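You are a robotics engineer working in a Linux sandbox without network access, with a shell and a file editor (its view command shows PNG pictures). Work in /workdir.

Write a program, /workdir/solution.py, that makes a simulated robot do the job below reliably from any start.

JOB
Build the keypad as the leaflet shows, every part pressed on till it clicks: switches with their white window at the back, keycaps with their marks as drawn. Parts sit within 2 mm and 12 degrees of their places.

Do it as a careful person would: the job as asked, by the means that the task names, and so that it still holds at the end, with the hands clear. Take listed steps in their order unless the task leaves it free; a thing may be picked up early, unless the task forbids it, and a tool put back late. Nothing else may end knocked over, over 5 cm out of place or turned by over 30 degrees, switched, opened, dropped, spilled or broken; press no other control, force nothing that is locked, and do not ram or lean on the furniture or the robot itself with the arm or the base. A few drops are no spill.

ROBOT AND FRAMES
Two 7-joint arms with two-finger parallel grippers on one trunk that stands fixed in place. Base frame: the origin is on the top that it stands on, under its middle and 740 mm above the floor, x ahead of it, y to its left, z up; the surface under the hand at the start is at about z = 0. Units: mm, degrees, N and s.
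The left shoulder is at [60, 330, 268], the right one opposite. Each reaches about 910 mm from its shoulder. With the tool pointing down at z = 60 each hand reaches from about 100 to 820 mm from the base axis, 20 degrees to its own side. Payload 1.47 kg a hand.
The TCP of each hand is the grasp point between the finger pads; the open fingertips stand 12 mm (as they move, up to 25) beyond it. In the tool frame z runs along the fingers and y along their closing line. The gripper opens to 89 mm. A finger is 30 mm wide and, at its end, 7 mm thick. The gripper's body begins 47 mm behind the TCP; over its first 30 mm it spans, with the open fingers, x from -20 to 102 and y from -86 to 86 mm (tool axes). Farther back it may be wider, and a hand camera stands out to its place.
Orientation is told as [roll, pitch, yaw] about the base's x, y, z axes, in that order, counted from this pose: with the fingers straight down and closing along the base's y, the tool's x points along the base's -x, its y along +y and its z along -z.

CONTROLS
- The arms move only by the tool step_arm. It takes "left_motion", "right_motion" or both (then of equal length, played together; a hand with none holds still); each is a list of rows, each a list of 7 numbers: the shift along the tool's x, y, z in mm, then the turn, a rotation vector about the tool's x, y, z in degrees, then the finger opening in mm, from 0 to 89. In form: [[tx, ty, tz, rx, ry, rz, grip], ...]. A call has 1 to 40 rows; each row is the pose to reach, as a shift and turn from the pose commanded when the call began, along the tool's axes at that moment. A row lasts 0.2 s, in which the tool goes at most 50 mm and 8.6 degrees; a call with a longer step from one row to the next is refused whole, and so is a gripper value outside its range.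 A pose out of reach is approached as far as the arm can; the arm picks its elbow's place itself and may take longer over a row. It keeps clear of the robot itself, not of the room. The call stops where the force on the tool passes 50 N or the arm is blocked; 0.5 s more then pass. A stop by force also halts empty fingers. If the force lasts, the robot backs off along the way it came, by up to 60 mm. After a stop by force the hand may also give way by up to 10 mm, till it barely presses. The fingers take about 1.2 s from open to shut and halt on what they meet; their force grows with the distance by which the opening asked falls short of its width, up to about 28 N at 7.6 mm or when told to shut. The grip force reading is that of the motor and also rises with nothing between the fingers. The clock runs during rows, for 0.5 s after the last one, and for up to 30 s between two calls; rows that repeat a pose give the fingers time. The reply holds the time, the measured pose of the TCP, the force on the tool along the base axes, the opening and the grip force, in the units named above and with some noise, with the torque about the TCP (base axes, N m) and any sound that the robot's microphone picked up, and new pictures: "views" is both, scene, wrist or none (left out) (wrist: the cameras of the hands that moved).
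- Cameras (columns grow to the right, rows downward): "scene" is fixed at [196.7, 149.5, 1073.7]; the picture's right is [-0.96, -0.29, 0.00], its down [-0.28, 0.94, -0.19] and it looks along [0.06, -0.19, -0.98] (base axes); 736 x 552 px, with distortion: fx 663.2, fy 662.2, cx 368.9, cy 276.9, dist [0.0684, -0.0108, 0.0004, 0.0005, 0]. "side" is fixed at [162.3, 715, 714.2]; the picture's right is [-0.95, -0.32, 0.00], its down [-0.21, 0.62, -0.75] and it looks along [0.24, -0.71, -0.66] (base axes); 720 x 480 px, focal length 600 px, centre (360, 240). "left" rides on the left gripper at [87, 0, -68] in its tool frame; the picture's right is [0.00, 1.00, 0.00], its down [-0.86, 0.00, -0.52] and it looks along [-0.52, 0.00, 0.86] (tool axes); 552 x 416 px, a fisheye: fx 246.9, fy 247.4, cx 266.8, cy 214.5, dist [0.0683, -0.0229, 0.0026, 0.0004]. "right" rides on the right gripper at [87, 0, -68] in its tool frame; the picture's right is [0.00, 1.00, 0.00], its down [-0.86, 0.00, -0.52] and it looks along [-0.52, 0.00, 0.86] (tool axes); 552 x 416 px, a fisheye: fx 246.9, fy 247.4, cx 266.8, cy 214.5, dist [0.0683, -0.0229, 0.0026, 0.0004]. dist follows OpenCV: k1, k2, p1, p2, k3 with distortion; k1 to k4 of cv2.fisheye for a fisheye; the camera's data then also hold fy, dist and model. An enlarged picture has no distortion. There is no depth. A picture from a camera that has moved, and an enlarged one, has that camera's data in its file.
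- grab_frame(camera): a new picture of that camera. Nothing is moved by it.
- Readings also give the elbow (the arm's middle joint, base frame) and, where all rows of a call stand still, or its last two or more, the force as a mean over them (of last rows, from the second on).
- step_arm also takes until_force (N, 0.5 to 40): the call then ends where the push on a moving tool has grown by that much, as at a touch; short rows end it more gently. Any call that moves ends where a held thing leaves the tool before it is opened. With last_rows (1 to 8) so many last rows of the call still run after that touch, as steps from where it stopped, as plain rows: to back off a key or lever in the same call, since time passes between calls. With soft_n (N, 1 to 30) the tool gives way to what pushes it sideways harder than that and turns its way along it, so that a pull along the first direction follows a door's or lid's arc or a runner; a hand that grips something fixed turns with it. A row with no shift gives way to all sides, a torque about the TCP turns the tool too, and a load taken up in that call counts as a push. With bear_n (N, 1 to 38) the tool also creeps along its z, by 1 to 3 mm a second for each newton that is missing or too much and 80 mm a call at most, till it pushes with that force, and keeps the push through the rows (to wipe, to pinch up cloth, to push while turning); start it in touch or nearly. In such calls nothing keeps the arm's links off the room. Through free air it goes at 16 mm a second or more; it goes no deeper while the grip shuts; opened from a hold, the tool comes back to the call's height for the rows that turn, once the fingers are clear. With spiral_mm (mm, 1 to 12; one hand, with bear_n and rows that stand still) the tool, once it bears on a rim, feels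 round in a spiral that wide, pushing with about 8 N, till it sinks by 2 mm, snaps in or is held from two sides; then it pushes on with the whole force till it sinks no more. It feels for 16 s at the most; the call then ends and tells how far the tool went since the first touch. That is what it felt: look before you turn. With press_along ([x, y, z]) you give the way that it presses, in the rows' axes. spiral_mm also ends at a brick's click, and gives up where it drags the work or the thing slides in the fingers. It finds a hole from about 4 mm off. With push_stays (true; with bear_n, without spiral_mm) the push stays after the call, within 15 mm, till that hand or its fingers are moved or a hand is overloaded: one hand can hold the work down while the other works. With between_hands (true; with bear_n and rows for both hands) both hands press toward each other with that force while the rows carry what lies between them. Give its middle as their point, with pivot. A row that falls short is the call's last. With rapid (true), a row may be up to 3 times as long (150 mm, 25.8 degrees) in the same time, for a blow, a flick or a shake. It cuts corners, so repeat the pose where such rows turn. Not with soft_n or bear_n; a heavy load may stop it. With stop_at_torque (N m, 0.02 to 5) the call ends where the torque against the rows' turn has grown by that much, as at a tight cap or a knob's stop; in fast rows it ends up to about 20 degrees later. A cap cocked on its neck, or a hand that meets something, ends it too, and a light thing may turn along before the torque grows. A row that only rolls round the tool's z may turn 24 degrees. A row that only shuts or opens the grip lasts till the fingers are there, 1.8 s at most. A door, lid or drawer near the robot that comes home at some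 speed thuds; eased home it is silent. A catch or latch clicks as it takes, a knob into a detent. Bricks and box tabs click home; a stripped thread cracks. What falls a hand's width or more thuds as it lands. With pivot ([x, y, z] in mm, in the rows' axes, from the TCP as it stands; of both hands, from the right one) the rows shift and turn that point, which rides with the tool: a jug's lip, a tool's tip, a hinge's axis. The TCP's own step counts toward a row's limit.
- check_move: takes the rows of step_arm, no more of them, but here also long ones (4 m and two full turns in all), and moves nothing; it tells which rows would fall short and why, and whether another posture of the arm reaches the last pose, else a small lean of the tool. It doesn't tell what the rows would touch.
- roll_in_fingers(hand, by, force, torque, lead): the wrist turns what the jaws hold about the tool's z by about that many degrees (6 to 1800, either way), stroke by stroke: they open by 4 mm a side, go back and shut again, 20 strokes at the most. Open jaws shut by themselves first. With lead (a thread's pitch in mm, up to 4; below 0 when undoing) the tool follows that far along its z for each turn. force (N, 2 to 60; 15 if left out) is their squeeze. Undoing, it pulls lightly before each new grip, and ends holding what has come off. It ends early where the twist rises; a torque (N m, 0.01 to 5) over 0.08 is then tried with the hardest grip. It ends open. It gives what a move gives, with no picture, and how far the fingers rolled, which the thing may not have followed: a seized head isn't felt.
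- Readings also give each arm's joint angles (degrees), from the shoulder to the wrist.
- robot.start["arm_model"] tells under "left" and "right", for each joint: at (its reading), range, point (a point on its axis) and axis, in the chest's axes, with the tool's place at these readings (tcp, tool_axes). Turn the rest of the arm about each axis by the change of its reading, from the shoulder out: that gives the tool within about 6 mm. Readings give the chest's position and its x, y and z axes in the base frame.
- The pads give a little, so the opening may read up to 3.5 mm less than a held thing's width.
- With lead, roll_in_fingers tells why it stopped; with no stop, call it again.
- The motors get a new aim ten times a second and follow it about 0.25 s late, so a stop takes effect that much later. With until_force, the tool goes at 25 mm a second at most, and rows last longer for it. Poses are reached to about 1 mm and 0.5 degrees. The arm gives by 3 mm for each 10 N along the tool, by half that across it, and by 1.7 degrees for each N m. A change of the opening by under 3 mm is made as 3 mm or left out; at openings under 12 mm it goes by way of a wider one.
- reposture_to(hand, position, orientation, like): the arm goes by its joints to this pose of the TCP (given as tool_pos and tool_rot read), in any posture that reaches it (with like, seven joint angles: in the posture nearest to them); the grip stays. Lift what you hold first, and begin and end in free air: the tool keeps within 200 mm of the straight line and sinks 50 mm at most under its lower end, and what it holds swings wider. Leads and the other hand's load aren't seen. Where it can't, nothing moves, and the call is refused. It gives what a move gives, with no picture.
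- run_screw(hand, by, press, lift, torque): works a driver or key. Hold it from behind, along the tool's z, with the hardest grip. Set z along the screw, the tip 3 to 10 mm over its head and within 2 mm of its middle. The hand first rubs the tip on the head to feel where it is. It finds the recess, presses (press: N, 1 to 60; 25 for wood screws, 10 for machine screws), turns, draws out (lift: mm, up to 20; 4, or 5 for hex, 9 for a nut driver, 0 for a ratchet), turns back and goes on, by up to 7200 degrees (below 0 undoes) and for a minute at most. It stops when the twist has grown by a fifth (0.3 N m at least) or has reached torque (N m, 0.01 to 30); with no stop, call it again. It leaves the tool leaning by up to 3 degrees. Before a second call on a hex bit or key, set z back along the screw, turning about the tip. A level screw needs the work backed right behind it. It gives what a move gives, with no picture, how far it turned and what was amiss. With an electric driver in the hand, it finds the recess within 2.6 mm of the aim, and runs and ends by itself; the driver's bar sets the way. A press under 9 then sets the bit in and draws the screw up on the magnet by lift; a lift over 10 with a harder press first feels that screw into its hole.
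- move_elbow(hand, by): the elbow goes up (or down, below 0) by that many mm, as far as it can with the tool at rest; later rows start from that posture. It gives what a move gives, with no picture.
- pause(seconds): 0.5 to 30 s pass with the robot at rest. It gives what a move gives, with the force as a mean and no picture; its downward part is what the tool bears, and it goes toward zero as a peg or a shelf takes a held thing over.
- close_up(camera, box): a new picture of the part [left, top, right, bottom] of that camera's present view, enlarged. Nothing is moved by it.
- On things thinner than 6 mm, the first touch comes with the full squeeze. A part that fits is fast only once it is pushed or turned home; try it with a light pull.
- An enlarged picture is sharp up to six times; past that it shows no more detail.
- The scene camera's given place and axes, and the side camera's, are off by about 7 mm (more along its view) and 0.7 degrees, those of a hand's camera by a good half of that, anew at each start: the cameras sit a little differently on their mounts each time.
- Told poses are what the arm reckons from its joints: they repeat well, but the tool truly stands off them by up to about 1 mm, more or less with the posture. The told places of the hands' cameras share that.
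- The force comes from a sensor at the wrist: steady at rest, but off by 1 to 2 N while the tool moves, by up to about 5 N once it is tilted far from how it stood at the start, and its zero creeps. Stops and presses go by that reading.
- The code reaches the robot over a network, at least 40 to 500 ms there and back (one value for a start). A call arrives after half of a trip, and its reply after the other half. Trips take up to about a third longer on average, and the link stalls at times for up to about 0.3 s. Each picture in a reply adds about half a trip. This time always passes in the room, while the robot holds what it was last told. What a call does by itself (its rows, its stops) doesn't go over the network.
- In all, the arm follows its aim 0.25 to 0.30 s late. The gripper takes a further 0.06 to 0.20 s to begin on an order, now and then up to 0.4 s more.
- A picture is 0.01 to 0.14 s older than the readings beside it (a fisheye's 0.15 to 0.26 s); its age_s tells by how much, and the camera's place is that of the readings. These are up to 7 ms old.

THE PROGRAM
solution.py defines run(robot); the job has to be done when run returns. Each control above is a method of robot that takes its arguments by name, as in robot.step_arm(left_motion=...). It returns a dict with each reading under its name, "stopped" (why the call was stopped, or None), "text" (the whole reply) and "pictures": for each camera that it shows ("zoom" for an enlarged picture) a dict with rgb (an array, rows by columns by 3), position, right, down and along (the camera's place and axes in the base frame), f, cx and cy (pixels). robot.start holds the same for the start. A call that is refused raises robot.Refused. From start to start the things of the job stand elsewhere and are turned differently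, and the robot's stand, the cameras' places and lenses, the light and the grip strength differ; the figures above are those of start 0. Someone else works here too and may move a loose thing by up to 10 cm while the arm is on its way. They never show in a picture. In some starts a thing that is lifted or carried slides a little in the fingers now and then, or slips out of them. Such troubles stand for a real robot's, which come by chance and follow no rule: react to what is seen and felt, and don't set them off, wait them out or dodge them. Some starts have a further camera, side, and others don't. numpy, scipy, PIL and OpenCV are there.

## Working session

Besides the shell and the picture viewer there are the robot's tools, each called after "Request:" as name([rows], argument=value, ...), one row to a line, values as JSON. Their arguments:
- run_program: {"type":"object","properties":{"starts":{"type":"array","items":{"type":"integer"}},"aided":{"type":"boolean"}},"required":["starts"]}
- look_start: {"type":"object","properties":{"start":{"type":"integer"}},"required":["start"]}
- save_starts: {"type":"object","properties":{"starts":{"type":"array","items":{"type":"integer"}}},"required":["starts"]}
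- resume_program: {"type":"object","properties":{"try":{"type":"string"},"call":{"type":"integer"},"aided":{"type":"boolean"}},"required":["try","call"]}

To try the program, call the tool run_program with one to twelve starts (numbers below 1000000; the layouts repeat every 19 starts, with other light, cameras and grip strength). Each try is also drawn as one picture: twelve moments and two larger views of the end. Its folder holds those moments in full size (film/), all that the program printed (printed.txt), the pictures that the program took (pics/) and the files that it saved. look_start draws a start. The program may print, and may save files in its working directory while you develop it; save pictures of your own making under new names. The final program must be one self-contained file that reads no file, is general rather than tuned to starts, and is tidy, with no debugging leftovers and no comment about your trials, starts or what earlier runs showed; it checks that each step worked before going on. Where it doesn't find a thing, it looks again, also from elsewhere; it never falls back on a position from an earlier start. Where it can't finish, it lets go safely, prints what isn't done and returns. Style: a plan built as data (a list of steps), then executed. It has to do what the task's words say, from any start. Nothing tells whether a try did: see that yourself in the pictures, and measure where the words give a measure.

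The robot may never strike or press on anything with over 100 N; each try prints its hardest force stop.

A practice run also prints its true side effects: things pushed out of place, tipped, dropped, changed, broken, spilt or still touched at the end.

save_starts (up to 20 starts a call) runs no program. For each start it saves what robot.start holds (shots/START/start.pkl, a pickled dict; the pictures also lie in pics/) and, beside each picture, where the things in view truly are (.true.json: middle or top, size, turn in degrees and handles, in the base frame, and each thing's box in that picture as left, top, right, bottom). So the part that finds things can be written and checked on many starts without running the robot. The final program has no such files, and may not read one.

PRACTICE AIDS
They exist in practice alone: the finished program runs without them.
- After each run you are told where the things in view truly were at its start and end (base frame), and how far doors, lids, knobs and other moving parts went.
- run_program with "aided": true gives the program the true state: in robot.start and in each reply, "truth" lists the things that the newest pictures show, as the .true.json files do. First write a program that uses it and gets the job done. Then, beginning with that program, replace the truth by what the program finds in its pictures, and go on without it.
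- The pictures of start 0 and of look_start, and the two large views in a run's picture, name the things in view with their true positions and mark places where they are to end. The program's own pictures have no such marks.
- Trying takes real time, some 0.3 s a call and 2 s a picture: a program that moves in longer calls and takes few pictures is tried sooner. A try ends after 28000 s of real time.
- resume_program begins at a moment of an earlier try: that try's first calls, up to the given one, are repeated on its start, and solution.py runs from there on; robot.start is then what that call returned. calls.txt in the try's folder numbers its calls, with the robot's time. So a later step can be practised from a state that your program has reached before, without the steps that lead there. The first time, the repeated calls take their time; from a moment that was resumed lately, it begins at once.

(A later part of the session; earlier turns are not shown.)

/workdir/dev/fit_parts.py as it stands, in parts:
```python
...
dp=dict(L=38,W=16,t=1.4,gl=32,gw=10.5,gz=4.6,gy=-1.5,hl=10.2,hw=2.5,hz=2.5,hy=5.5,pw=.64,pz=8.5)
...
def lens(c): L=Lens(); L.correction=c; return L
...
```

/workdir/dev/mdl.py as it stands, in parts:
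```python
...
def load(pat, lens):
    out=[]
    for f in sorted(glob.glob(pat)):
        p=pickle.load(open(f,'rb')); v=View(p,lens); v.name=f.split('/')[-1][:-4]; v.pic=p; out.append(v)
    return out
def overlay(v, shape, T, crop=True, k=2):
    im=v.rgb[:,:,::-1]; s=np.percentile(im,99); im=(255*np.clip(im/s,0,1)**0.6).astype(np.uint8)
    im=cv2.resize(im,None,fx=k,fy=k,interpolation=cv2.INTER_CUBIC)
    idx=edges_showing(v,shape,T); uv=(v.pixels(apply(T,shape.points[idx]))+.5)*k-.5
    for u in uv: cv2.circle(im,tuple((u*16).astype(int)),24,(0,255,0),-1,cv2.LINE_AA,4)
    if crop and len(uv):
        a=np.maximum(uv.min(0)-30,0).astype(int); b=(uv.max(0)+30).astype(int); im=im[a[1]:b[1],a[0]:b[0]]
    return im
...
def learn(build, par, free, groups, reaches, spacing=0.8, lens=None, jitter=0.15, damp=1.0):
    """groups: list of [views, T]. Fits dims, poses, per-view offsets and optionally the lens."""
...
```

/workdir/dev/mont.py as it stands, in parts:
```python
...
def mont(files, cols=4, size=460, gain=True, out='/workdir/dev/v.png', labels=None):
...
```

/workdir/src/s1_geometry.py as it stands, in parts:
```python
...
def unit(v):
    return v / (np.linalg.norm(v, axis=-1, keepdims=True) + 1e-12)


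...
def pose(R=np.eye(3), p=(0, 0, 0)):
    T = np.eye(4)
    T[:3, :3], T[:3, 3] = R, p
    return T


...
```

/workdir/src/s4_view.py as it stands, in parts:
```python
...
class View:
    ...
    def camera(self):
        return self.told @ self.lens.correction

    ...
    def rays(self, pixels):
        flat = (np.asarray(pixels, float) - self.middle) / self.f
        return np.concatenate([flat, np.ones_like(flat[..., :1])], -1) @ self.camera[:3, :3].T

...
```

```bash
cd /workdir; cat dev/fit_parts.py dev/fp3.py dev/mdl.py dev/mont.py dev/cam.py
```

```text
from mdl import *
import fit_case_model as fc
from scipy.spatial.transform import Rotation as Rot
def P_(p): return type('P',(),p)
def switch(p):
    p=P_(p)
    S=[Solid('pale',rect(p.lb,p.lb,-p.lz,p.lr),rect(p.lw,p.lw,-p.lc,p.lr),rect(p.lw,p.lw,0,p.lr)),
       block('black',p.fw,p.fw,0,p.fz,p.fr),
       Solid('black',rect(p.h0,p.h0,p.fz,p.hr),rect(p.h1,p.h1,p.hz1,p.hr),rect(p.h2,p.h2,p.hz2,p.hr-.3)),
       Solid('pale',circle(p.pr0,-p.pz0,n=12),circle(p.pr,-p.pz1,n=12),circle(p.pr,-p.lz,n=12)),
       block('red',p.sw,p.st,p.hz2,p.sz),block('red',p.st,p.sw,p.hz2,p.sz)]
    D=[block('gold',p.nw,p.nt,-p.nz,-p.lz,at=a) for a in ((p.n1x,p.n1y),(p.n2x,p.n2y))]
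    return Shape(S,[Print('red',rect(p.rw,p.rd,p.rz)),Print('white',rect(p.ww,p.wd,p.wz,at=(0,p.wy)),1)],D)
sw=dict(lb=11.9,lz=5,lr=.8,lw=13.9,lc=3.5,fw=15.6,fz=1,fr=.8,h0=14.6,h1=13.6,h2=13,hz1=5.7,hz2=6.1,hr=1.2,pr0=1.3,pr=2,pz0=8.3,pz1=7.3,sw=4,st=1.2,sz=9.8,nw=1.3,nt=.4,nz=8.3,n1x=3.81,n1y=-2.54,n2x=-2.54,n2y=-5.08,rw=6.6,rd=5.2,rz=6.2,ww=7.5,wd=2.5,wz=6.2,wy=4.6)
def cap(p):
    p=P_(p); return Shape([Solid('c',rect(p.b,p.b,0,p.br),rect(p.m,p.m,p.mz,p.mr),rect(p.t,p.t,p.tz,p.tr))],[Print('c',rect(p.hw,p.hw,0)[::-1])])
cp=dict(b=18,br=1.3,m=15.2,mz=9.4,mr=2,t=14,tz=10,tr=2,hw=6)
def knob(p):
    p=P_(p); c=lambda r,z:circle(r,z,n=32)
    return Shape([Solid('k',c(p.r,0),c(p.r,p.z1)),Solid('k',c(p.g,p.z2),c(p.r2,p.z3),c(p.r2,p.z4),c(p.r3,p.z5))])
kp=dict(r=10,z1=12.3,g=9.5,z2=12.7,r2=10,z3=13.2,z4=15,r3=9,z5=16)
def ctl(p):
    p=P_(p)
    chip=circle(p.cr,p.t,(p.cx,0),4); 
    S=[block('purple',p.L,p.W,0,p.t),block('steel',p.ul,p.uw,p.t,p.uz,1,(p.ux,0)),Solid('black',chip,chip+[0,0,p.cz])]+[block('black',p.hl,p.hw,-p.hz,0,at=(0,s*7.62)) for s in (-1,1)]
    D=[block('gold',p.pw,p.pw,-p.pz,-p.hz,at=((i-5.5)*2.54,s*7.62)) for s in (-1,1) for i in range(12)]
    return Shape(S,[Print('steel',rect(p.xw,p.xd,p.xz,at=(p.xx,0)))],D)
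ct=dict(L=33,W=18,t=1.6,ul=7.5,uw=9,uz=4.7,ux=13.7,cr=4.3,cx=-2,cz=.9,hl=30.5,hw=2.5,hz=2.5,pw=.64,pz=8.5,xw=3.2,xd=5,xz=2,xx=-11)
def disp(p):
    p=P_(p)
    S=[block('blue',p.L,p.W,0,p.t),block('black',p.gl,p.gw,p.t,p.gz,at=(0,p.gy)),block('black',p.hl,p.hw,-p.hz,0,at=(0,p.hy))]
    D=[block('gold',p.pw,p.pw,-p.pz,-p.hz,at=((i-1.5)*2.54,p.hy)) for i in range(4)]
    return Shape(S,[],D)
dp=dict(L=38,W=16,t=1.4,gl=32,gw=10.5,gz=4.6,gy=-1.5,hl=10.2,hw=2.5,hz=2.5,hy=5.5,pw=.64,pz=8.5)
def calib(run,name,T):
    L=Lens(); V=load(f'../runs/{run}/{name}_*.pkl',L); sh=fc.build(fc.par); G=[[V,T]]
    import io,contextlib
    with contextlib.redirect_stdout(io.StringIO()): learn(fc.build,fc.par,[],G,(6,5,4,3,3,2,2,1.5,1,.7,.5,.3,.3),1.5,L)
    print(run,name,twist_between(np.eye(4),L.correction),G[0][1][:3,3],round(edge_support(V,sh,G[0][1]),2)); return L.correction
def lens(c): L=Lens(); L.correction=c; return L
def search(V,sh,c,Rs):
    out=[]
    for R in Rs:
        T=pose(R,np.array(c)-R@sh.centre); T=fit_pose(V[:9:2],sh,T,(2,1.6,1.2,.9,.6,.4)); out.append((edge_support(V,sh,T,.5),T))
    out.sort(key=lambda a:-a[0]); print(np.array([a[0] for a in out[:5]])); return out[0][1]
if __name__=='__main__':
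    C={'L36':np.load('corrL36.npy')}
    for k,run,n,T in (('L7','008_start7','caseL',flat_pose(302,-26,30,17)),('L12','008_start12','caseL',flat_pose(380,27,30,99)),('R12','008_start12','caseR',flat_pose(380,27,30,99)),('L1','008_start1','caseL',flat_pose(249,-1,30,-36)),('R1','008_start1','caseR',flat_pose(249,-1,30,-36))):
        C[k]=calib(run,n,T)
    pickle.dump(C,open('corr.pkl','wb'))
from fit_parts import *
C=pickle.load(open('corr.pkl','rb')); R7='../runs/007_start36/'; R8='../runs/008_start'
Rs=(1,.8,.7,.6,.5,.4,.4,.3,.3,.2,.2,.2,.15,.15); ims=[]
sh=ctl(ct); V=load(R7+'ctrl_*.pkl',lens(C['L36'])); G=[[V,search(V,sh,(388.5,267,14),[turn(Z,46)])]]
V=load(R8+'7/controller15_*.pkl',lens(C['L7'])); G.append([V,search(V,sh,(403,297.5,6),[turn(Z,-174)@turn(Y,a)@turn(X,180) for a in (-7,7)])])
sh=learn(ctl,ct,list(ct),G,Rs); ims+=[overlay(G[a][0][b],sh,G[a][1]) for a,b in ((0,0),(0,5),(1,2),(1,6))]
sh=disp(dp); V=load(R8+'7/oled_*.pkl',lens(C['L7'])); G=[[V,search(V,sh,(x,y,14),[turn(Z,-90)@turn(X,a) for a in (35,)])] for x,y in ((374,-157),(377,-157),(371,-157))]
G=[max(G,key=lambda g:edge_support(V,sh,g[1]))]
sh=learn(disp,dp,list(dp),G,(1.5,1.2)+Rs); ims+=[overlay(V[b],sh,G[0][1]) for b in (0,3,4,5)]
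# right camera of run 36 is calibrated on the caps
L=Lens(); sh=cap(cp); G=[]; N=(('white',260,-134,95),('blue',425,-276,-47),('yellow',292,-326,143),('grey',359,-146,26),('green',254,-252,-1))
for n,x,y,a in N: G.append([load(R7+n+'_*.pkl',L),flat_pose(x,y,8,a)])
learn(cap,cp,[],G,(5,4,3,3,2,2,1.5,1,.7,.5),lens=L)
V=load(R8+'1/red_*.pkl',lens(C['R1'])); G.append([V,search(V,sh,(289.5,-195.5,13),[turn(Z,-90)])])
sh=learn(cap,cp,[k for k in cp if k!='hw'],G,Rs,lens=L); ims+=[overlay(G[a][0][b],sh,G[a][1]) for a,b in ((0,0),(1,1))]
tops=[]
for V,T in G:
    v=V[-1]; g=np.arange(-8,8,.04)+.02; A,B=np.meshgrid(g,-g); im=sample(v.rgb,v.pixels(apply(T,np.stack([A,B,A*0+cp['tz']],-1))))[:,:,::-1].copy()
    im=(255*np.clip(im/np.percentile(im,99),0,1)).astype(np.uint8)
    for t in range(0,400,25):
        for s in range(0,400,25): cv2.circle(im,(t,s),2 if t==200 or s==200 else 1,(255,0,255),-1)
    tops.append(im)
mont(tops,3,400,False,'v1.png')
sh=knob(kp); V=load(R7+'knob_*.pkl',L); G=[[V,search(V,sh,(474,-157,16),[np.eye(3)])]]
V=load(R8+'1/knurled14_*.pkl',lens(C['R1'])); G.append([V,search(V,sh,(372.5,-324.5,10),[turn(Z,a)@turn(X,87) for a in range(0,360,30)])])
sh=learn(knob,kp,list(kp),G,Rs); ims+=[overlay(G[a][0][b],sh,G[a][1]) for a,b in ((0,1),(1,2))]
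mont(ims,4,400,False)
import sys, glob, pickle; sys.path.insert(0,'/workdir/src')
from s4_view import *
from mont import mont
np.set_printoptions(suppress=True, linewidth=200, precision=2)
class Lens: correction=np.eye(4)
def load(pat, lens):
    out=[]
    for f in sorted(glob.glob(pat)):
        p=pickle.load(open(f,'rb')); v=View(p,lens); v.name=f.split('/')[-1][:-4]; v.pic=p; out.append(v)
    return out
def overlay(v, shape, T, crop=True, k=2):
    im=v.rgb[:,:,::-1]; s=np.percentile(im,99); im=(255*np.clip(im/s,0,1)**0.6).astype(np.uint8)
    im=cv2.resize(im,None,fx=k,fy=k,interpolation=cv2.INTER_CUBIC)
    idx=edges_showing(v,shape,T); uv=(v.pixels(apply(T,shape.points[idx]))+.5)*k-.5
    for u in uv: cv2.circle(im,tuple((u*16).astype(int)),24,(0,255,0),-1,cv2.LINE_AA,4)
    if crop and len(uv):
        a=np.maximum(uv.min(0)-30,0).astype(int); b=(uv.max(0)+30).astype(int); im=im[a[1]:b[1],a[0]:b[0]]
    return im
def show(views,shape,Ts,cols=3,size=520):
    if not isinstance(Ts,list): Ts=[Ts]*len(views)
    mont([overlay(v,shape,T) for v,T in zip(views,Ts)],cols,size,False,labels=[getattr(v,'name','') for v in views])
def points_like(ref_counts, shape):
    rows=[]
    for item in shape.solids+shape.details+shape.prints:
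        for a,b,_,_ in item.edges(): rows.append((a,b))
    return np.vstack([a+((np.arange(c)+.5)/c)[:,None]*(b-a) for (a,b),c in zip(rows,ref_counts)])
def counts(shape,spacing):
    return [max(1,round(np.linalg.norm(b-a)/spacing)) for item in shape.solids+shape.details+shape.prints for a,b,_,_ in item.edges()]
def learn(build, par, free, groups, reaches, spacing=0.8, lens=None, jitter=0.15, damp=1.0):
    """groups: list of [views, T]. Fits dims, poses, per-view offsets and optionally the lens."""
    for reach in reaches:
        sh=build(par); c=counts(sh,spacing); dP=[]
        for k in free:
            q=dict(par); q[k]+=0.02; dP.append((points_like(c,build(q))-sh.points)/0.02)
        dP=np.array(dP).reshape(len(free),-1,3) if free else np.zeros((0,len(sh.points),3))
        nv=sum(len(g[0]) for g in groups); n=len(free)+6*len(groups)+6+6*nv
        H=np.zeros((n,n)); b=np.zeros(n); iv=0; o0=len(free)+6*len(groups)
        for gi,(views,T) in enumerate(groups):
            for v in views:
                idx=edges_showing(v,sh,T); off,jt,jc=edge_equations(v,sh,T,idx,reach)
                J=np.zeros((len(idx),n)); J[:,:len(free)]=np.einsum('kni,ni->nk',dP[:,idx],jt[:,:3])
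                J[:,len(free)+6*gi:len(free)+6*gi+6]=jt
                if lens: J[:,o0:o0+6]=jc
                s=slice(o0+6+6*iv,o0+12+6*iv); J[:,s]=jc
                if not hasattr(v,'told0'): v.told0=v.told.copy()
                w=(0.3/np.array([jitter]*3+[jitter/5]*3))**2
                H[s,s]+=np.diag(w); b[s]+=w*twist_between(v.told,v.told0)
                H+=J.T@J; b-=J.T@off; iv+=1
        H+=np.diag([damp]*len(free)+[.05,.05,.05,.001,.001,.001]*(len(groups)+1)+[0]*(6*nv))
        d=np.linalg.solve(H,b); iv=0
        for k,x in zip(free,d): par[k]+=x
        for gi,g in enumerate(groups):
            g[1]=twisted(g[1],d[len(free)+6*gi:len(free)+6*gi+6])
            for v in g[0]: v.told=twisted(v.told,d[o0+6+6*iv:o0+12+6*iv]); iv+=1
        if lens: lens.correction=twisted(lens.correction,d[o0:o0+6])
    sh=build(par)
    print({k:round(float(par[k]),2) for k in par})
    for views,T in groups: print(' pose',T[:3,3],round(yaw_of(T),2),round(tilt_of(T),2),'support',round(edge_support(views,sh,T),3))
    return sh
import sys, glob, cv2, numpy as np, os
def mont(files, cols=4, size=460, gain=True, out='/workdir/dev/v.png', labels=None):
    ims=[]
    for k,f in enumerate(files):
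        im=cv2.imread(f) if isinstance(f,str) else f
        if gain:
            s=np.percentile(im,99); im=(255*np.clip(im/s,0,1)**0.75).astype(np.uint8)
        sc=size/max(im.shape[:2]); im=cv2.resize(im,None,fx=sc,fy=sc,interpolation=cv2.INTER_AREA if sc<1 else cv2.INTER_CUBIC)
        c=np.zeros((size,size,3),np.uint8); c[:im.shape[0],:im.shape[1]]=im[:size,:size]
        lab=labels[k] if labels else (os.path.basename(f)[:-4] if isinstance(f,str) else '')
        cv2.putText(c,lab,(3,14),0,0.5,(0,255,255)); ims.append(c)
    while len(ims)%cols: ims.append(ims[0]*0)
    cv2.imwrite(out,np.vstack([np.hstack(ims[i:i+cols]) for i in range(0,len(ims),cols)]))
if __name__=='__main__':
    mont(sys.argv[3:],int(sys.argv[1]),int(sys.argv[2]))
import numpy as np, cv2, pickle, json
def project(pic, P):
    P=np.asarray(P,float)
    M=np.array([pic['right'],pic['down'],pic['along']],float)
    q=(P-np.asarray(pic['position']))@M.T
    z=np.maximum(q[...,2],1e-3)
    x,y=q[...,0]/z,q[...,1]/z
    m=pic.get('model')
    if m=='fisheye':
        r=np.hypot(q[...,0],q[...,1])+1e-12; t=np.arctan2(r,q[...,2]); k=pic['dist']
        td=t*(1+k[0]*t**2+k[1]*t**4+k[2]*t**6+k[3]*t**8)
        x,y=q[...,0]/r*td,q[...,1]/r*td
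    elif 'dist' in pic:
        k=pic['dist']; r2=np.minimum(x*x+y*y,2.0); s=1+k[0]*r2+k[1]*r2**2+k[4]*r2**3
        x,y=x*s+2*k[2]*x*y+k[3]*(r2+2*x*x), y*s+k[2]*(r2+2*y*y)+2*k[3]*x*y
    return np.stack([x*pic['f']+pic['cx'],y*pic.get('fy',pic['f'])+pic['cy']],-1)
def ortho(pic,x0,x1,y0,y1,z,res):
    xs=np.arange(x1,x0,-res); ys=np.arange(y1,y0,-res)
    X,Y=np.meshgrid(xs,ys,indexing='ij')
    uv=project(pic,np.stack([X,Y,X*0+z],-1)).astype(np.float32)
    return cv2.remap(pic['rgb'],uv[...,0],uv[...,1],cv2.INTER_CUBIC)
def load(path):
    d=json.load(open(path+'.json')); d['rgb']=cv2.imread(path+'.png')[:,:,::-1].copy(); return d
```

View /workdir/start0/pics/000_scene.png

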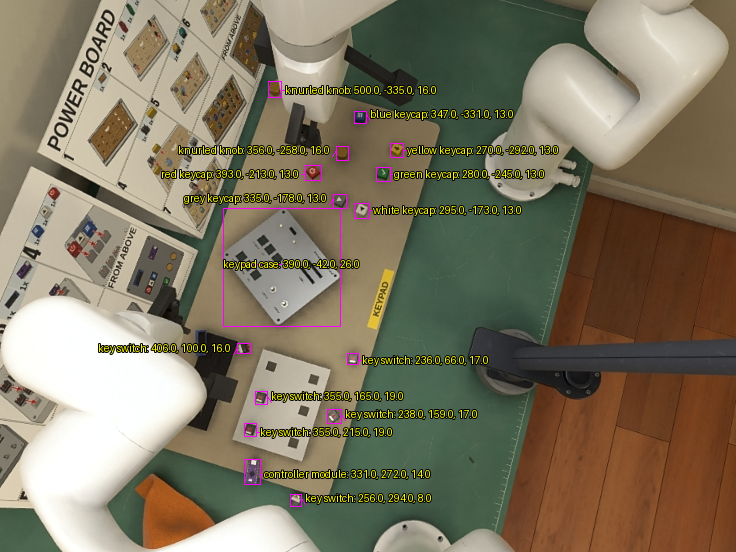

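View /workdir/start0/pics/000_left.png

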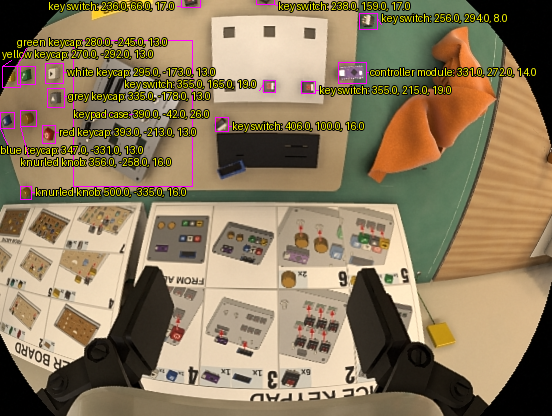

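```bash
cd /workdir; cat solution.py | sed -n '95,200p'; cat dev/fit_case_model.py; ls runs/007_start36/*.pkl | sed 's/.*\///; s/_[0-9]*.pkl//' | uniq -c | tr '\n' ' '; for s in 7 12 1; do echo; ls runs/008_start$s/*.pkl | sed 's/.*\///; s/_[0-9]*.pkl//' | uniq -c| tr '\n' ' '; done; cat shots/0/pics/000_scene.true.json | head -c 2500
```

```text
    save(name, pic); return pic
def aim(P, R, dist, off=0):
    d = Ry(off) @ CAM_A
    return np.array(P, float) - R @ (CAM_P + dist * d)
np.set_printoptions(suppress=True, linewidth=200)
def run(robot):
    L, Rr = Hand(robot, 'left'), Hand(robot, 'right')
    T = robot.start['truth']
    pos = lambda n: [np.array(t['centre']) for t in T if t['name'] == n]
    Rr.jump([330, -400, 250], Rz(-90) @ DOWN)
    def views(h, name, P, rad, dist, yaws, tilts=(0,), off=0):
        for yaw in yaws:
            for tilt in tilts:
                R = Rz(yaw) @ DOWN @ Ry(tilt)
                p = aim(P, R, dist, off)
                if p[2] < 62: p = aim(P, R, dist + (62 - p[2]) * 1.2, off)
                if p[0] > 470: continue
                h.go([h.p[0], h.p[1], max(h.p[2], 130)])
                try: h.jump([p[0], p[1], max(p[2], 130)], R)
                except robot.Refused as e:
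                    print(name, yaw, tilt, p.round(), e); continue
                h.go(p, hold=2)
                zoom(h, P, rad, f'{name}_{yaw}_{tilt}_{off}')
    c = pos('keypad case')[0]
    def all_views(h, name, P, rad):
        views(h, name, P, rad, 120, (0, 90, 180, -90), (0, -35))
        views(h, name, P, rad, 120, (90,), (0,), off=31)
    views(L, 'caseL', c, 90, 180, (0, 90, 180, -90), (0,))
    views(L, 'caseL', c, 90, 180, (0, 90), (25,))
    seven = c[0] > 280 and c[0] < 320
    if seven: all_views(L, 'oled', np.array([375, -155, 15.]), 28)
    for k, t in enumerate(T):
        if t['tilt'] > 20 and t['centre'][1] > 0: all_views(L, t['name'].split()[0] + str(k), np.array(t['centre']), 26 if 'contr' in t['name'] else 18)
    L.go([L.p[0], L.p[1], 200]); L.jump([380, 330, 250], Rz(90) @ DOWN)
    if not seven:
        views(Rr, 'caseR', c, 90, 180, (0, 90, 180, -90), (0,))
        views(Rr, 'caseR', c, 90, 180, (0, -90), (25,))
        for k, t in enumerate(T):
            if t['tilt'] > 20 and t['centre'][1] < 0:
                P = np.array(t['centre']); n = t['name'].split()[0] + str(k)
                views(Rr, n, P, 18, 120, (0, 90, 180, -90), (0,)); views(Rr, n, P, 18, 120, (90, 180), (-35,))
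        views(Rr, 'red', pos('red keycap')[0], 18, 120, (90, 180), (0, 30))
from mdl import *
par={'W': 149.32, 'D': 127.22, 'r': 5.91, 'H': 20.11, 'hx': -31.94, 'hp': 19.05, 'hy1': 1.99, 'hy2': -40.9, 'hs': 14.5, 'sx': 67.96, 'sy': 56.97, 'sr': 2.39, 'sz': 0.35, 'cx': 40.01, 'cy': 30.02, 'cp': 7.62, 'cw': 33.03, 'cd': 4.75, 'ch': 8.61, 'dx': -31.94, 'dy': 49.01, 'dw': 12.73, 'dd': 4.75, 'dh': 8.7, 'mw': 2.0, 'md': 1.64, 'px': 17.01, 'py': 39.03, 'pr': 2.01, 'ph': 11.24, 'k1': 24.03, 'k2': 54.03, 'ky': -33.98, 'kr': 3.05, 'kh': 13.1, 'kc': 2.17, 'kz': 12.08, 'nr': 6.02, 'nh': 2.32}
def build(p):
    p=type('P',(),p)
    S=[block('m',p.W,p.D,-p.H,0,p.r)]+[block('k',p.cw,p.cd,0,p.ch,at=(p.cx,p.cy+s*p.cp)) for s in (-1,1)]+[block('k',p.dw,p.dd,0,p.dh,at=(p.dx,p.dy))]
    S+=[Solid('w',circle(p.pr,0,(p.dx+s*p.px,p.py),10),circle(p.pr,p.ph,(p.dx+s*p.px,p.py),10)) for s in (-1,1)]
    for k in (p.k1,p.k2):
        S+=[Solid('m',circle(p.kr,0,(k,p.ky)),circle(p.kr,p.kz,(k,p.ky)),circle(p.kc,p.kh,(k,p.ky))),Solid('m',circle(p.nr,0,(k,p.ky),6,30),circle(p.nr,p.nh,(k,p.ky),6,30))]
    P=[Print('k',rect(p.hs,p.hs,0,at=(p.hx+i*p.hp,y)),-1) for i in (-1,0,1) for y in (p.hy1,p.hy2)]
    P+=[Print('k',circle(p.sr,p.sz,(a*p.sx,b*p.sy),12),-1) for a in (-1,1) for b in (-1,1)]
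    P+=[Print('k',rect(p.cw-p.mw,p.cd-p.md,p.ch,at=(p.cx,p.cy+s*p.cp))) for s in (-1,1)]+[Print('k',rect(p.dw-p.mw,p.dd-p.md,p.dh,at=(p.dx,p.dy)))]
    return Shape(S,P,spacing=1.5)
      1 blue_-90_0       2 blue_90_0       1 case_-90_0       1 case_-90_30       1 case_0_0       1 case_0_30       1 case_180_0       1 case_180_30       1 case_90_0       1 case_90_30       1 ctl_-90_0       2 ctl_0_0       1 ctl_180_0       2 ctl_90_0       1 ctrl_-90_-25       1 ctrl_-90_0       1 ctrl_0_-25       1 ctrl_0_0       1 ctrl_180_-25       1 ctrl_180_0       1 ctrl_90_-25       2 ctrl_90_0       1 disp_-90_0       1 disp_0_0       1 disp_180_0       2 disp_90_0       5 fing       1 foam_-90_0       1 foam_0_0       1 foam_90_0       1 green_-90_0       2 green_90_0       1 grey_-90_0       2 grey_90_0       1 hold_-90_0       1 hold_0_0       1 hold_90_0       1 holes_-90_0       2 holes_0_0       1 holes_180_0       2 holes_90_0       1 knob_-90_-25       1 knob_-90_0       1 knob_90_-25       2 knob_90_0       1 red_-90_0       2 red_90_0       1 shaft_-90_0       2 shaft_0_0       1 shaft_180_0       2 shaft_90_0       1 sw_-90_0       1 sw_0_-25       2 sw_0_0       1 sw_180_-25       1 sw_180_0       1 sw_90_-25       2 sw_90_0       1 white_-90_0       2 white_90_0       1 yellow_-90_0       2 yellow_90_0 
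      1 caseL_-90_0       1 caseL_0_0       1 caseL_0_25       1 caseL_180_0       1 caseL_90_0       1 caseL_90_25       1 controller15_-90_-35       1 controller15_-90_0       1 controller15_0_-35       1 controller15_0_0       1 controller15_180_-35       1 controller15_180_0       1 controller15_90_-35       2 controller15_90_0       1 key1_-90_-35       1 key1_-90_0       1 key1_0_0       1 key1_180_-35       1 key1_180_0       1 key1_90_-35       2 key1_90_0       1 oled_-90_-35       1 oled_-90_0       1 oled_0_-35       1 oled_0_0       1 oled_180_-35       1 oled_180_0       2 oled_90_0 
      1 caseL_-90_0       1 caseL_0_0       1 caseL_0_25       1 caseL_180_0       1 caseL_90_0       1 caseL_90_25       1 caseR_-90_0       1 caseR_-90_25       1 caseR_0_0       1 caseR_0_25       1 caseR_180_0       1 caseR_90_0       1 key1_-90_-35       1 key1_-90_0       1 key1_0_0       1 key1_180_-35       1 key1_180_0       1 key1_90_-35       2 key1_90_0       1 red_180_0       1 red_180_30       1 red_90_0       1 red_90_30       1 yellow10_0_0       1 yellow10_180_-35       1 yellow10_90_0 
      1 caseL_-90_0       1 caseL_0_0       1 caseL_0_25       1 caseL_180_0       1 caseL_90_0       1 caseL_90_25       1 caseR_-90_0       1 caseR_-90_25       1 caseR_0_0       1 caseR_0_25       1 caseR_180_0       1 caseR_90_0       1 key1_-90_-35       1 key1_-90_0       1 key1_0_0       1 key1_180_-35       1 key1_180_0       1 key1_90_-35       2 key1_90_0       1 knurled14_-90_0       1 knurled14_0_0       1 knurled14_180_-35       1 knurled14_180_0       1 knurled14_90_-35       1 knurled14_90_0       1 red_180_0       1 red_90_0       1 red_90_30 {"time_s": 0.0, "things": [{"name": "keypad case", "centre": [390.0, -42.0, 26.0], "size": [150.0, 128.0, 35.0], "yaw": 146.0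, "tilt": 0, "foot_top_z": [8.0, 43.0], "box": [223, 208, 340, 326]}, {"name": "key switch", "centre": [256.0, 294.0, 8.0], "size": [16.0, 16.0, 18.0], "yaw": -6.0, "tilt": 99, "foot_top_z": [-1.0, 17.0], "box": [290, 494, 301, 506]}, {"name": "key switch", "centre": [238.0, 159.0, 17.0], "size": [16.0, 16.0, 18.0], "yaw": -34.0, "tilt": 0, "foot_top_z": [8.0, 26.0], "box": [327, 409, 341, 423]}, {"name": "key switch", "centre": [236.0, 66.0, 17.0], "size": [16.0, 16.0, 18.0], "yaw": 9.0, "tilt": 0, "foot_top_z": [8.0, 26.0], "box": [347, 353, 358, 364]}, {"name": "key switch", "centre": [355.0, 215.0, 19.0], "size": [16.0, 16.0, 18.0], "yaw": 0.0, "tilt": 0, "foot_top_z": [10.0, 28.0], "box": [244, 423, 256, 436]}, {"name": "key switch", "centre": [355.0, 165.0, 19.0], "size": [16.0, 16.0, 18.0], "yaw": 0.0, "tilt": 0, "foot_top_z": [10.0, 28.0], "box": [255, 391, 267, 404]}, {"name": "key switch", "centre": [406.0, 100.0, 16.0], "size": [16.0, 16.0, 18.0], "yaw": 124.0, "tilt": 82, "foot_top_z": [7.0, 25.0], "box": [237, 343, 250, 353]}, {"name": "red keycap", "centre": [393.0, -213.0, 13.0], "size": [18.0, 18.0, 10.0], "yaw": 147.0, "tilt": 0, "foot_top_z": [8.0, 19.0], "box": [305, 165, 321, 180]}, {"name": "white keycap", "centre": [295.0, -173.0, 13.0], "size": [18.0, 18.0, 10.0], "yaw": -9.0, "tilt": 0, "foot_top_z": [8.0, 19.0], "box": [354, 203, 369, 218]}, {"name": "blue keycap", "centre": [347.0, -331.0, 13.0], "size": [18.0, 18.0, 10.0], "yaw": 101.0, "tilt": 0, "foot_top_z": [8.0, 19.0], "box": [354, 111, 366, 123]}, {"name": "yellow keycap", "centre": [270.0, -292.0, 13.0], "size": [18.0, 18.0, 10.0], "yaw": -13.0, "tilt": 0, "foot_top_z": [8.0, 19.0], "box": [390, 143, 403, 157]}, {"name": "grey keycap", "centre": [335.0, -178.0, 13.0], "size": [18.0, 18.0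, 10.0], "yaw": -100.0, "tilt": 0, "foot_top_z": [8.0, 19.0], "box": [333, 194, 346, 208]}, {"name": "green keycap", "centre": [280.0, -245.0, 13.0], "size": [18.0, 18.0, 10.0], "yaw": -90.0, "tilt": 0, "foot_top_z": [8.0, 19.0], "box": [376, 167, 390, 181]}, {"name": "knurled knob", "centre": [356.0, -258.0, 16.0], "size": [20.0, 20.0, 16.0], "yaw": -73.0, "tilt": 0, "foot_top_z": [8.0, 24.0], "box": [336, 146, 348, 160]}, {"name": "knurled knob", "centre": [500.0, -335.0, 16.0], "size": [20.0, 20.0, 16.0], "yaw": -61.0, "tilt": 0, "foot_top_z": [8.0, 24.0], "box": [
```

```bash
cd /workdir/dev; python mont.py 4 440 ../runs/008_start7/oled_*.png ../runs/007_start36/disp_*.png
```

```text
(no output)
```

View /workdir/dev/v.png

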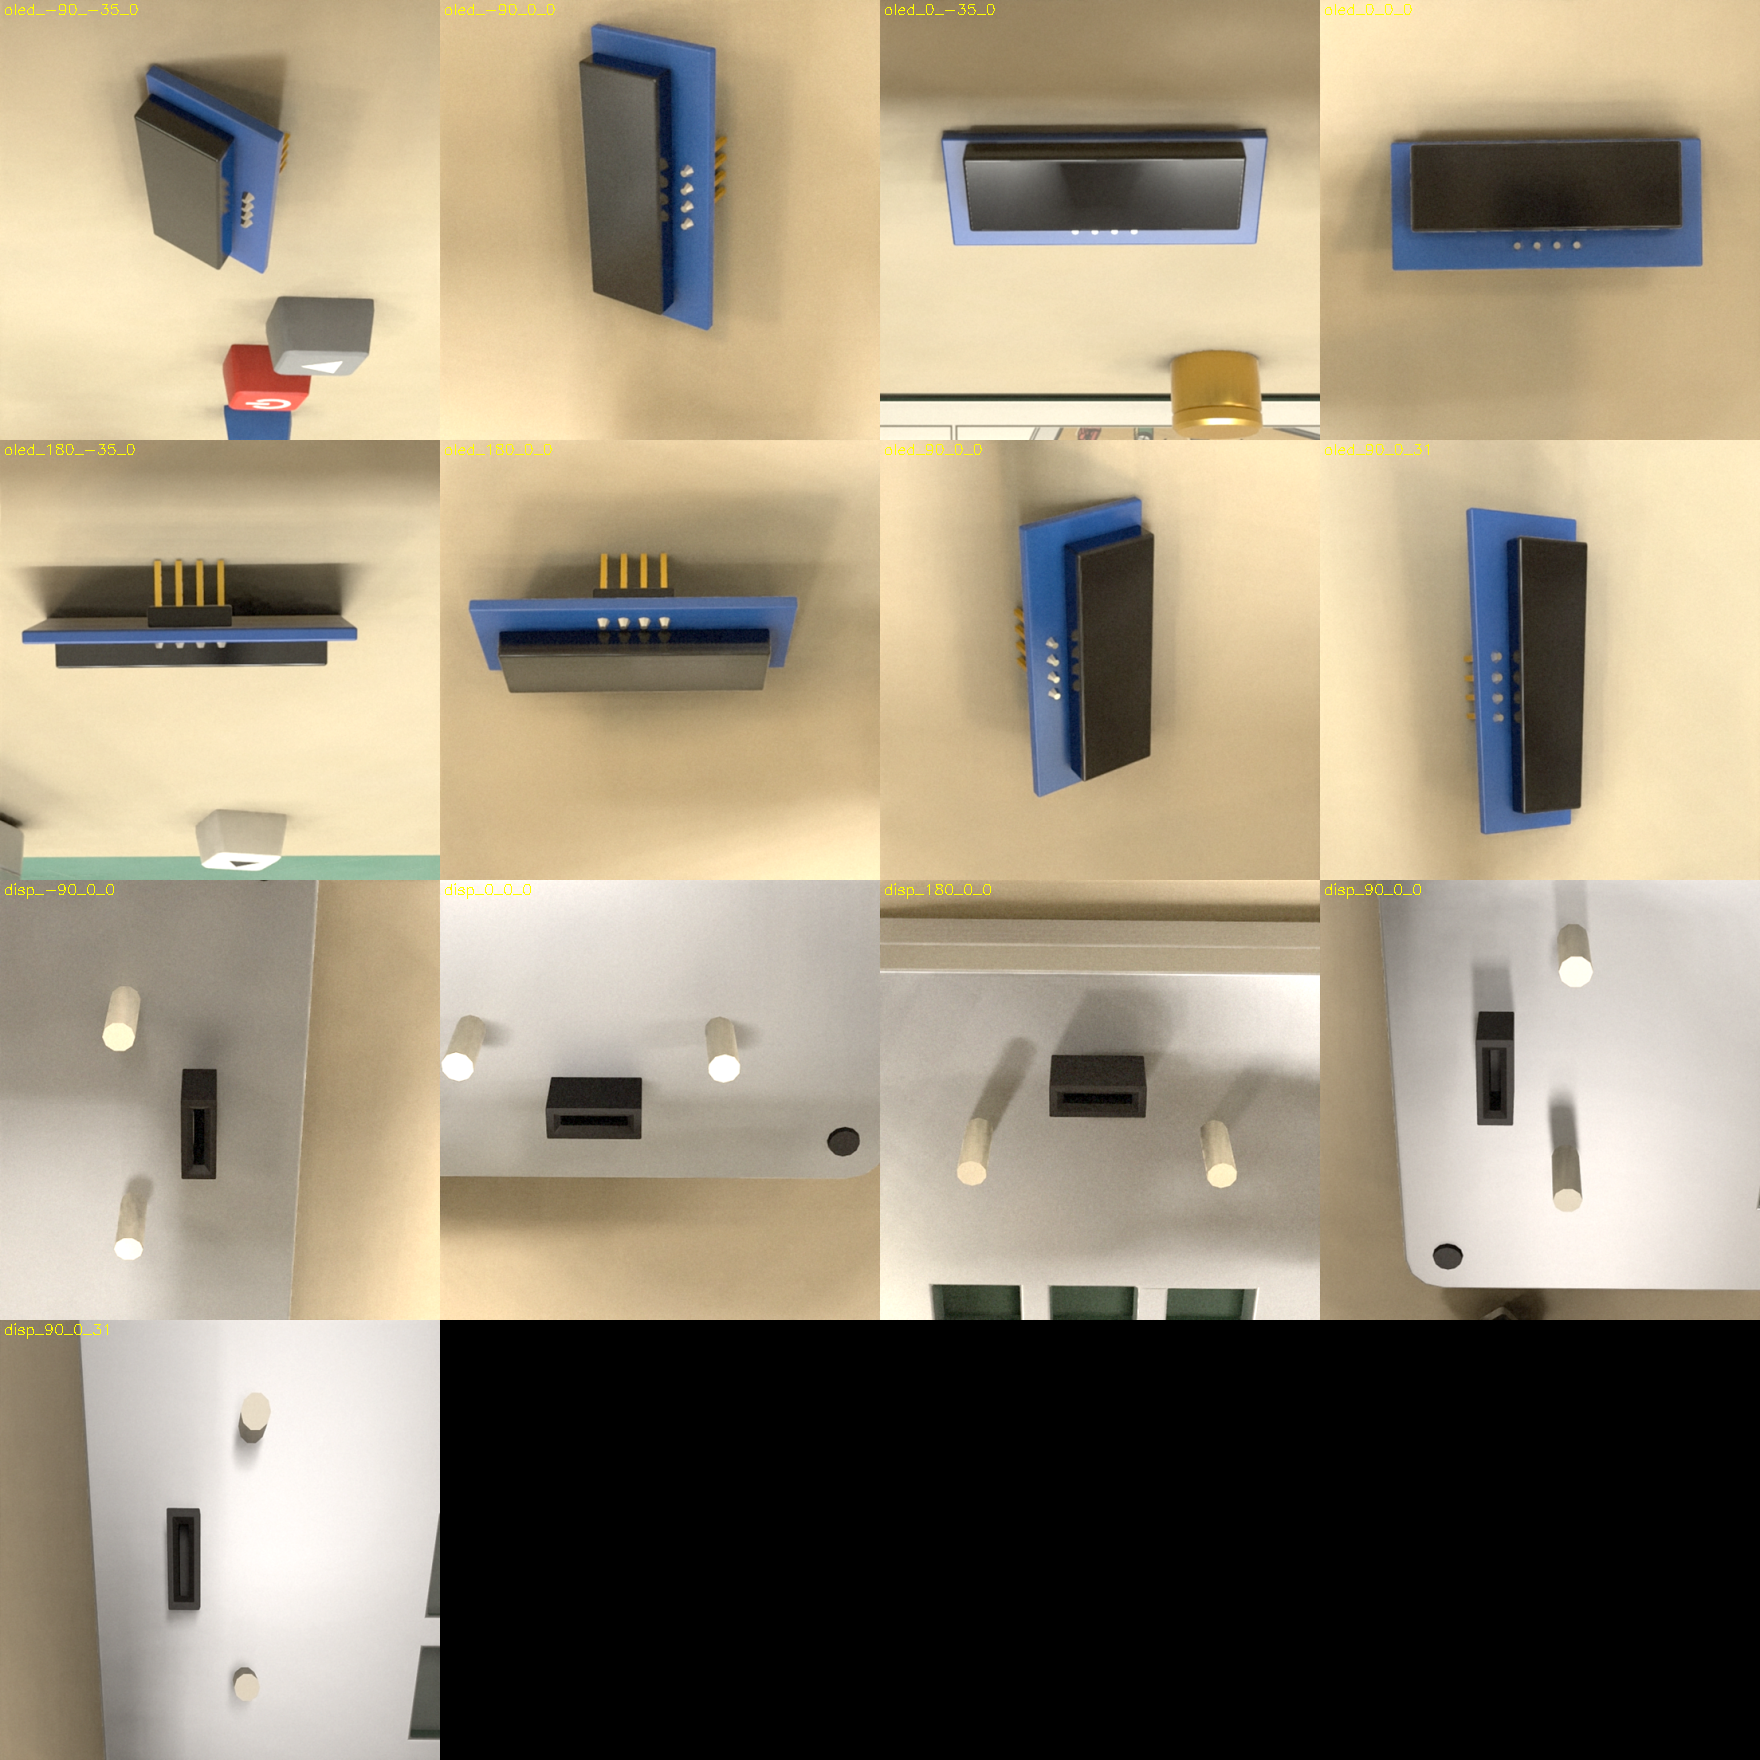

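```bash
cd /workdir/dev; cat > fp4.py <<'E'
from fit_parts import *
C=pickle.load(open('corr.pkl','rb')); R8='../runs/008_start'
V=load(R8+'7/oled_*.pkl',lens(C['L7'])); N={v.name:v for v in V}
def tri(*obs):
    A=np.zeros((3,3)); b=np.zeros(3)
    for n,u,w in obs:
        v=N['oled_'+n]; d=unit(v.rays(np.array([u%440,w%440])*552/440)); M=np.eye(3)-np.outer(d,d); A+=M; b+=M@v.camera[:3,3]
    return np.linalg.solve(A,b)
a=tri(('0_0_0',1393,268),('180_0_0',797,609),('0_-35_0',954,245))
b=tri(('0_0_0',1702,265),('180_0_0',470,613),('0_-35_0',1257,243))
c=tri(('0_0_0',1394,141),('180_0_0',785,668),('0_-35_0',943,140))
d=tri(('0_0_0',1700,139),('180_0_0',489,670),('0_-35_0',1267,139))
print(a,b,c,d,np.linalg.norm(a-b),np.linalg.norm(a-c))
y=unit(a+b-c-d); x=unit(a-b+c-d); z=unit(np.cross(x,y))
if z[2]<0: x=-x; z=-z
y=np.cross(z,x); T=pose(np.c_[x,y,z],(a+b+c+d)/4-1.4*z); print(T)
dp.update(L=np.linalg.norm(a-b),W=np.linalg.norm(a-c))
G=[[V,T]]
sh=learn(disp,dp,list(dp),G,(1.2,1,.8,.7,.6,.5,.4,.4,.3,.3,.2,.2,.2,.15,.15)); mont([overlay(v,sh,G[0][1]) for v in V],4,400,False)
pickle.dump(G[0][1],open('dispT.pkl','wb'))
E
python fp4.py
```

```text
[ 380.32 -173.79   16.62] [ 379.95 -134.03   16.74] [ 366.48 -173.81    8.22] [ 366.34 -134.15    8.39] 39.76126036298359 16.186674350552607
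[[   0.01    0.85   -0.52  374.  ]
 [  -1.      0.     -0.01 -153.94]
 [  -0.      0.52    0.85   11.3 ]
 [   0.      0.      0.      1.  ]]
{'L': 39.86, 'W': 15.93, 't': 1.56, 'gl': 33.83, 'gw': 10.75, 'gz': 5.01, 'gy': -2.5, 'hl': 10.1, 'hw': 2.51, 'hz': 2.34, 'hy': 5.11, 'pw': 0.75, 'pz': 8.03}
 pose [ 374.47 -153.89   11.2 ] -89.5 30.6 support 0.876
```

View /workdir/dev/v.png

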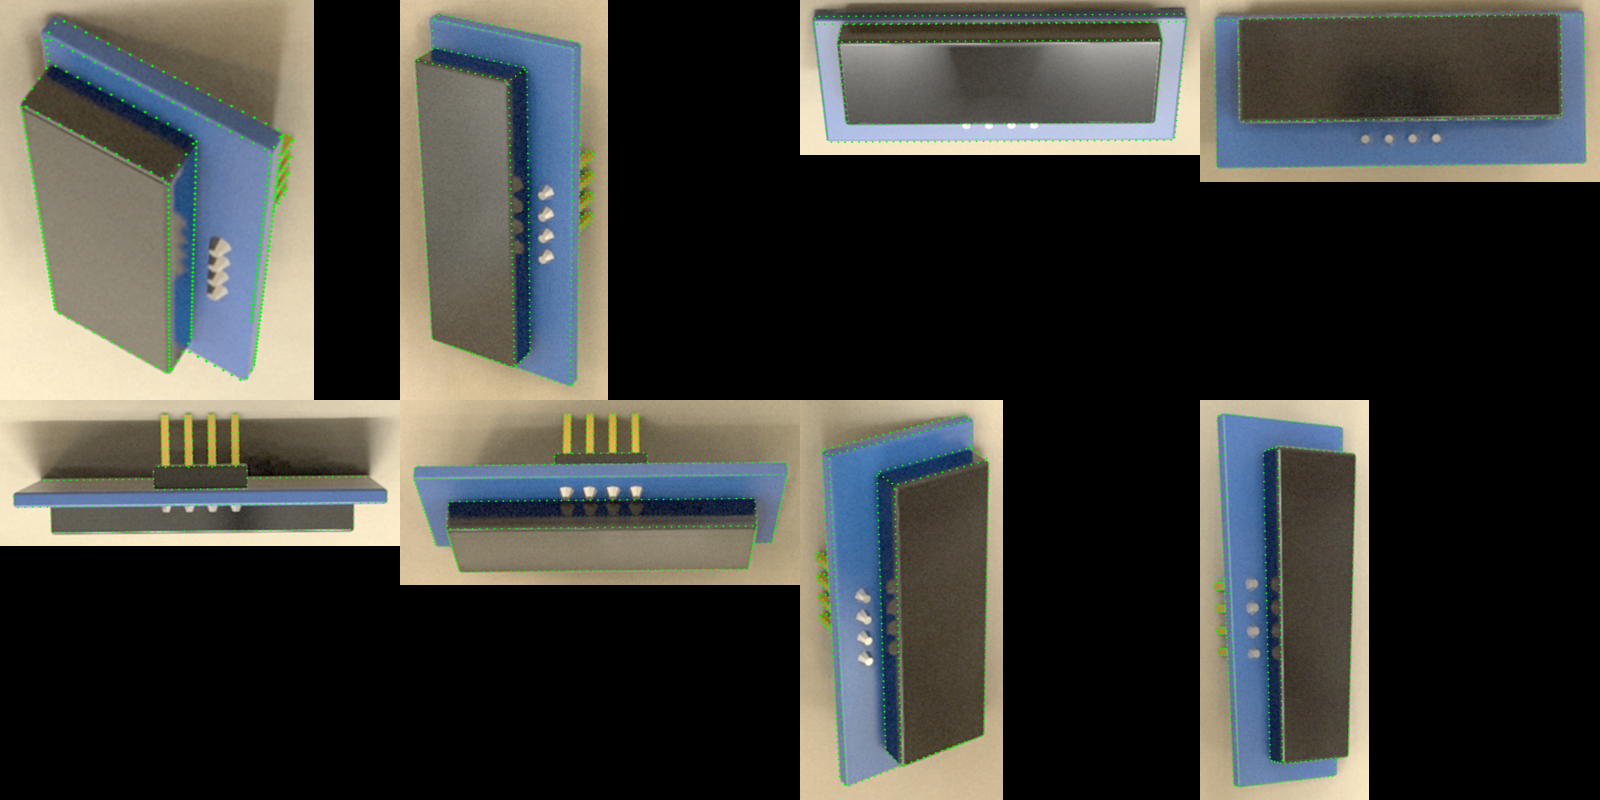

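```bash
cd /workdir/dev; python mont.py 4 400 ../runs/007_start36/fing*.png ../runs/007_start36/hold*.png ../runs/007_start36/foam*.png; python -c "
import pickle,numpy as np
np.set_printoptions(suppress=True,precision=1)
s=pickle.load(open('../shots/0/start.pkl','rb'))
m=s['arm_model']['left']
for k in m: print(k,np.array(m[k]).round(2).tolist())
print(s.keys())"
```

```text
at [39.71, -13.32, -13.74, 120.74, -3.29, 72.23, -152.65]
range [[-175.0, 175.0], [-116.0, 118.0], [-175.0, 175.0], [-3.0, 181.0], [-175.0, 175.0], [-95.0, 178.0], [-175.0, 175.0]]
point [[60.0, 330.0, 0.0], [60.0, 330.0, 0.0], [8.1, 373.1, 285.2], [54.2, 351.0, 296.9], [367.0, 194.3, 266.1], [367.0, 194.3, 266.1], [434.5, 159.4, 169.1]]
axis [[0.0, 0.0, -1.0], [0.64, 0.77, 0.0], [0.18, -0.15, -0.97], [0.44, 0.89, -0.05], [-0.85, 0.44, 0.3], [0.46, 0.89, 0.0], [-0.0, 0.0, 1.0]]Traceback (most recent call last):
  File "<string>", line 6, in <module>
    for k in m: print(k,np.array(m[k]).round(2).tolist())
                        ~~~~~~~~~~~~~~~~~~~~^^^
numpy._core._exceptions._UFuncOutputCastingError: Cannot cast ufunc 'multiply' output from dtype('float64') to dtype('bool') with casting rule 'same_kind'
```

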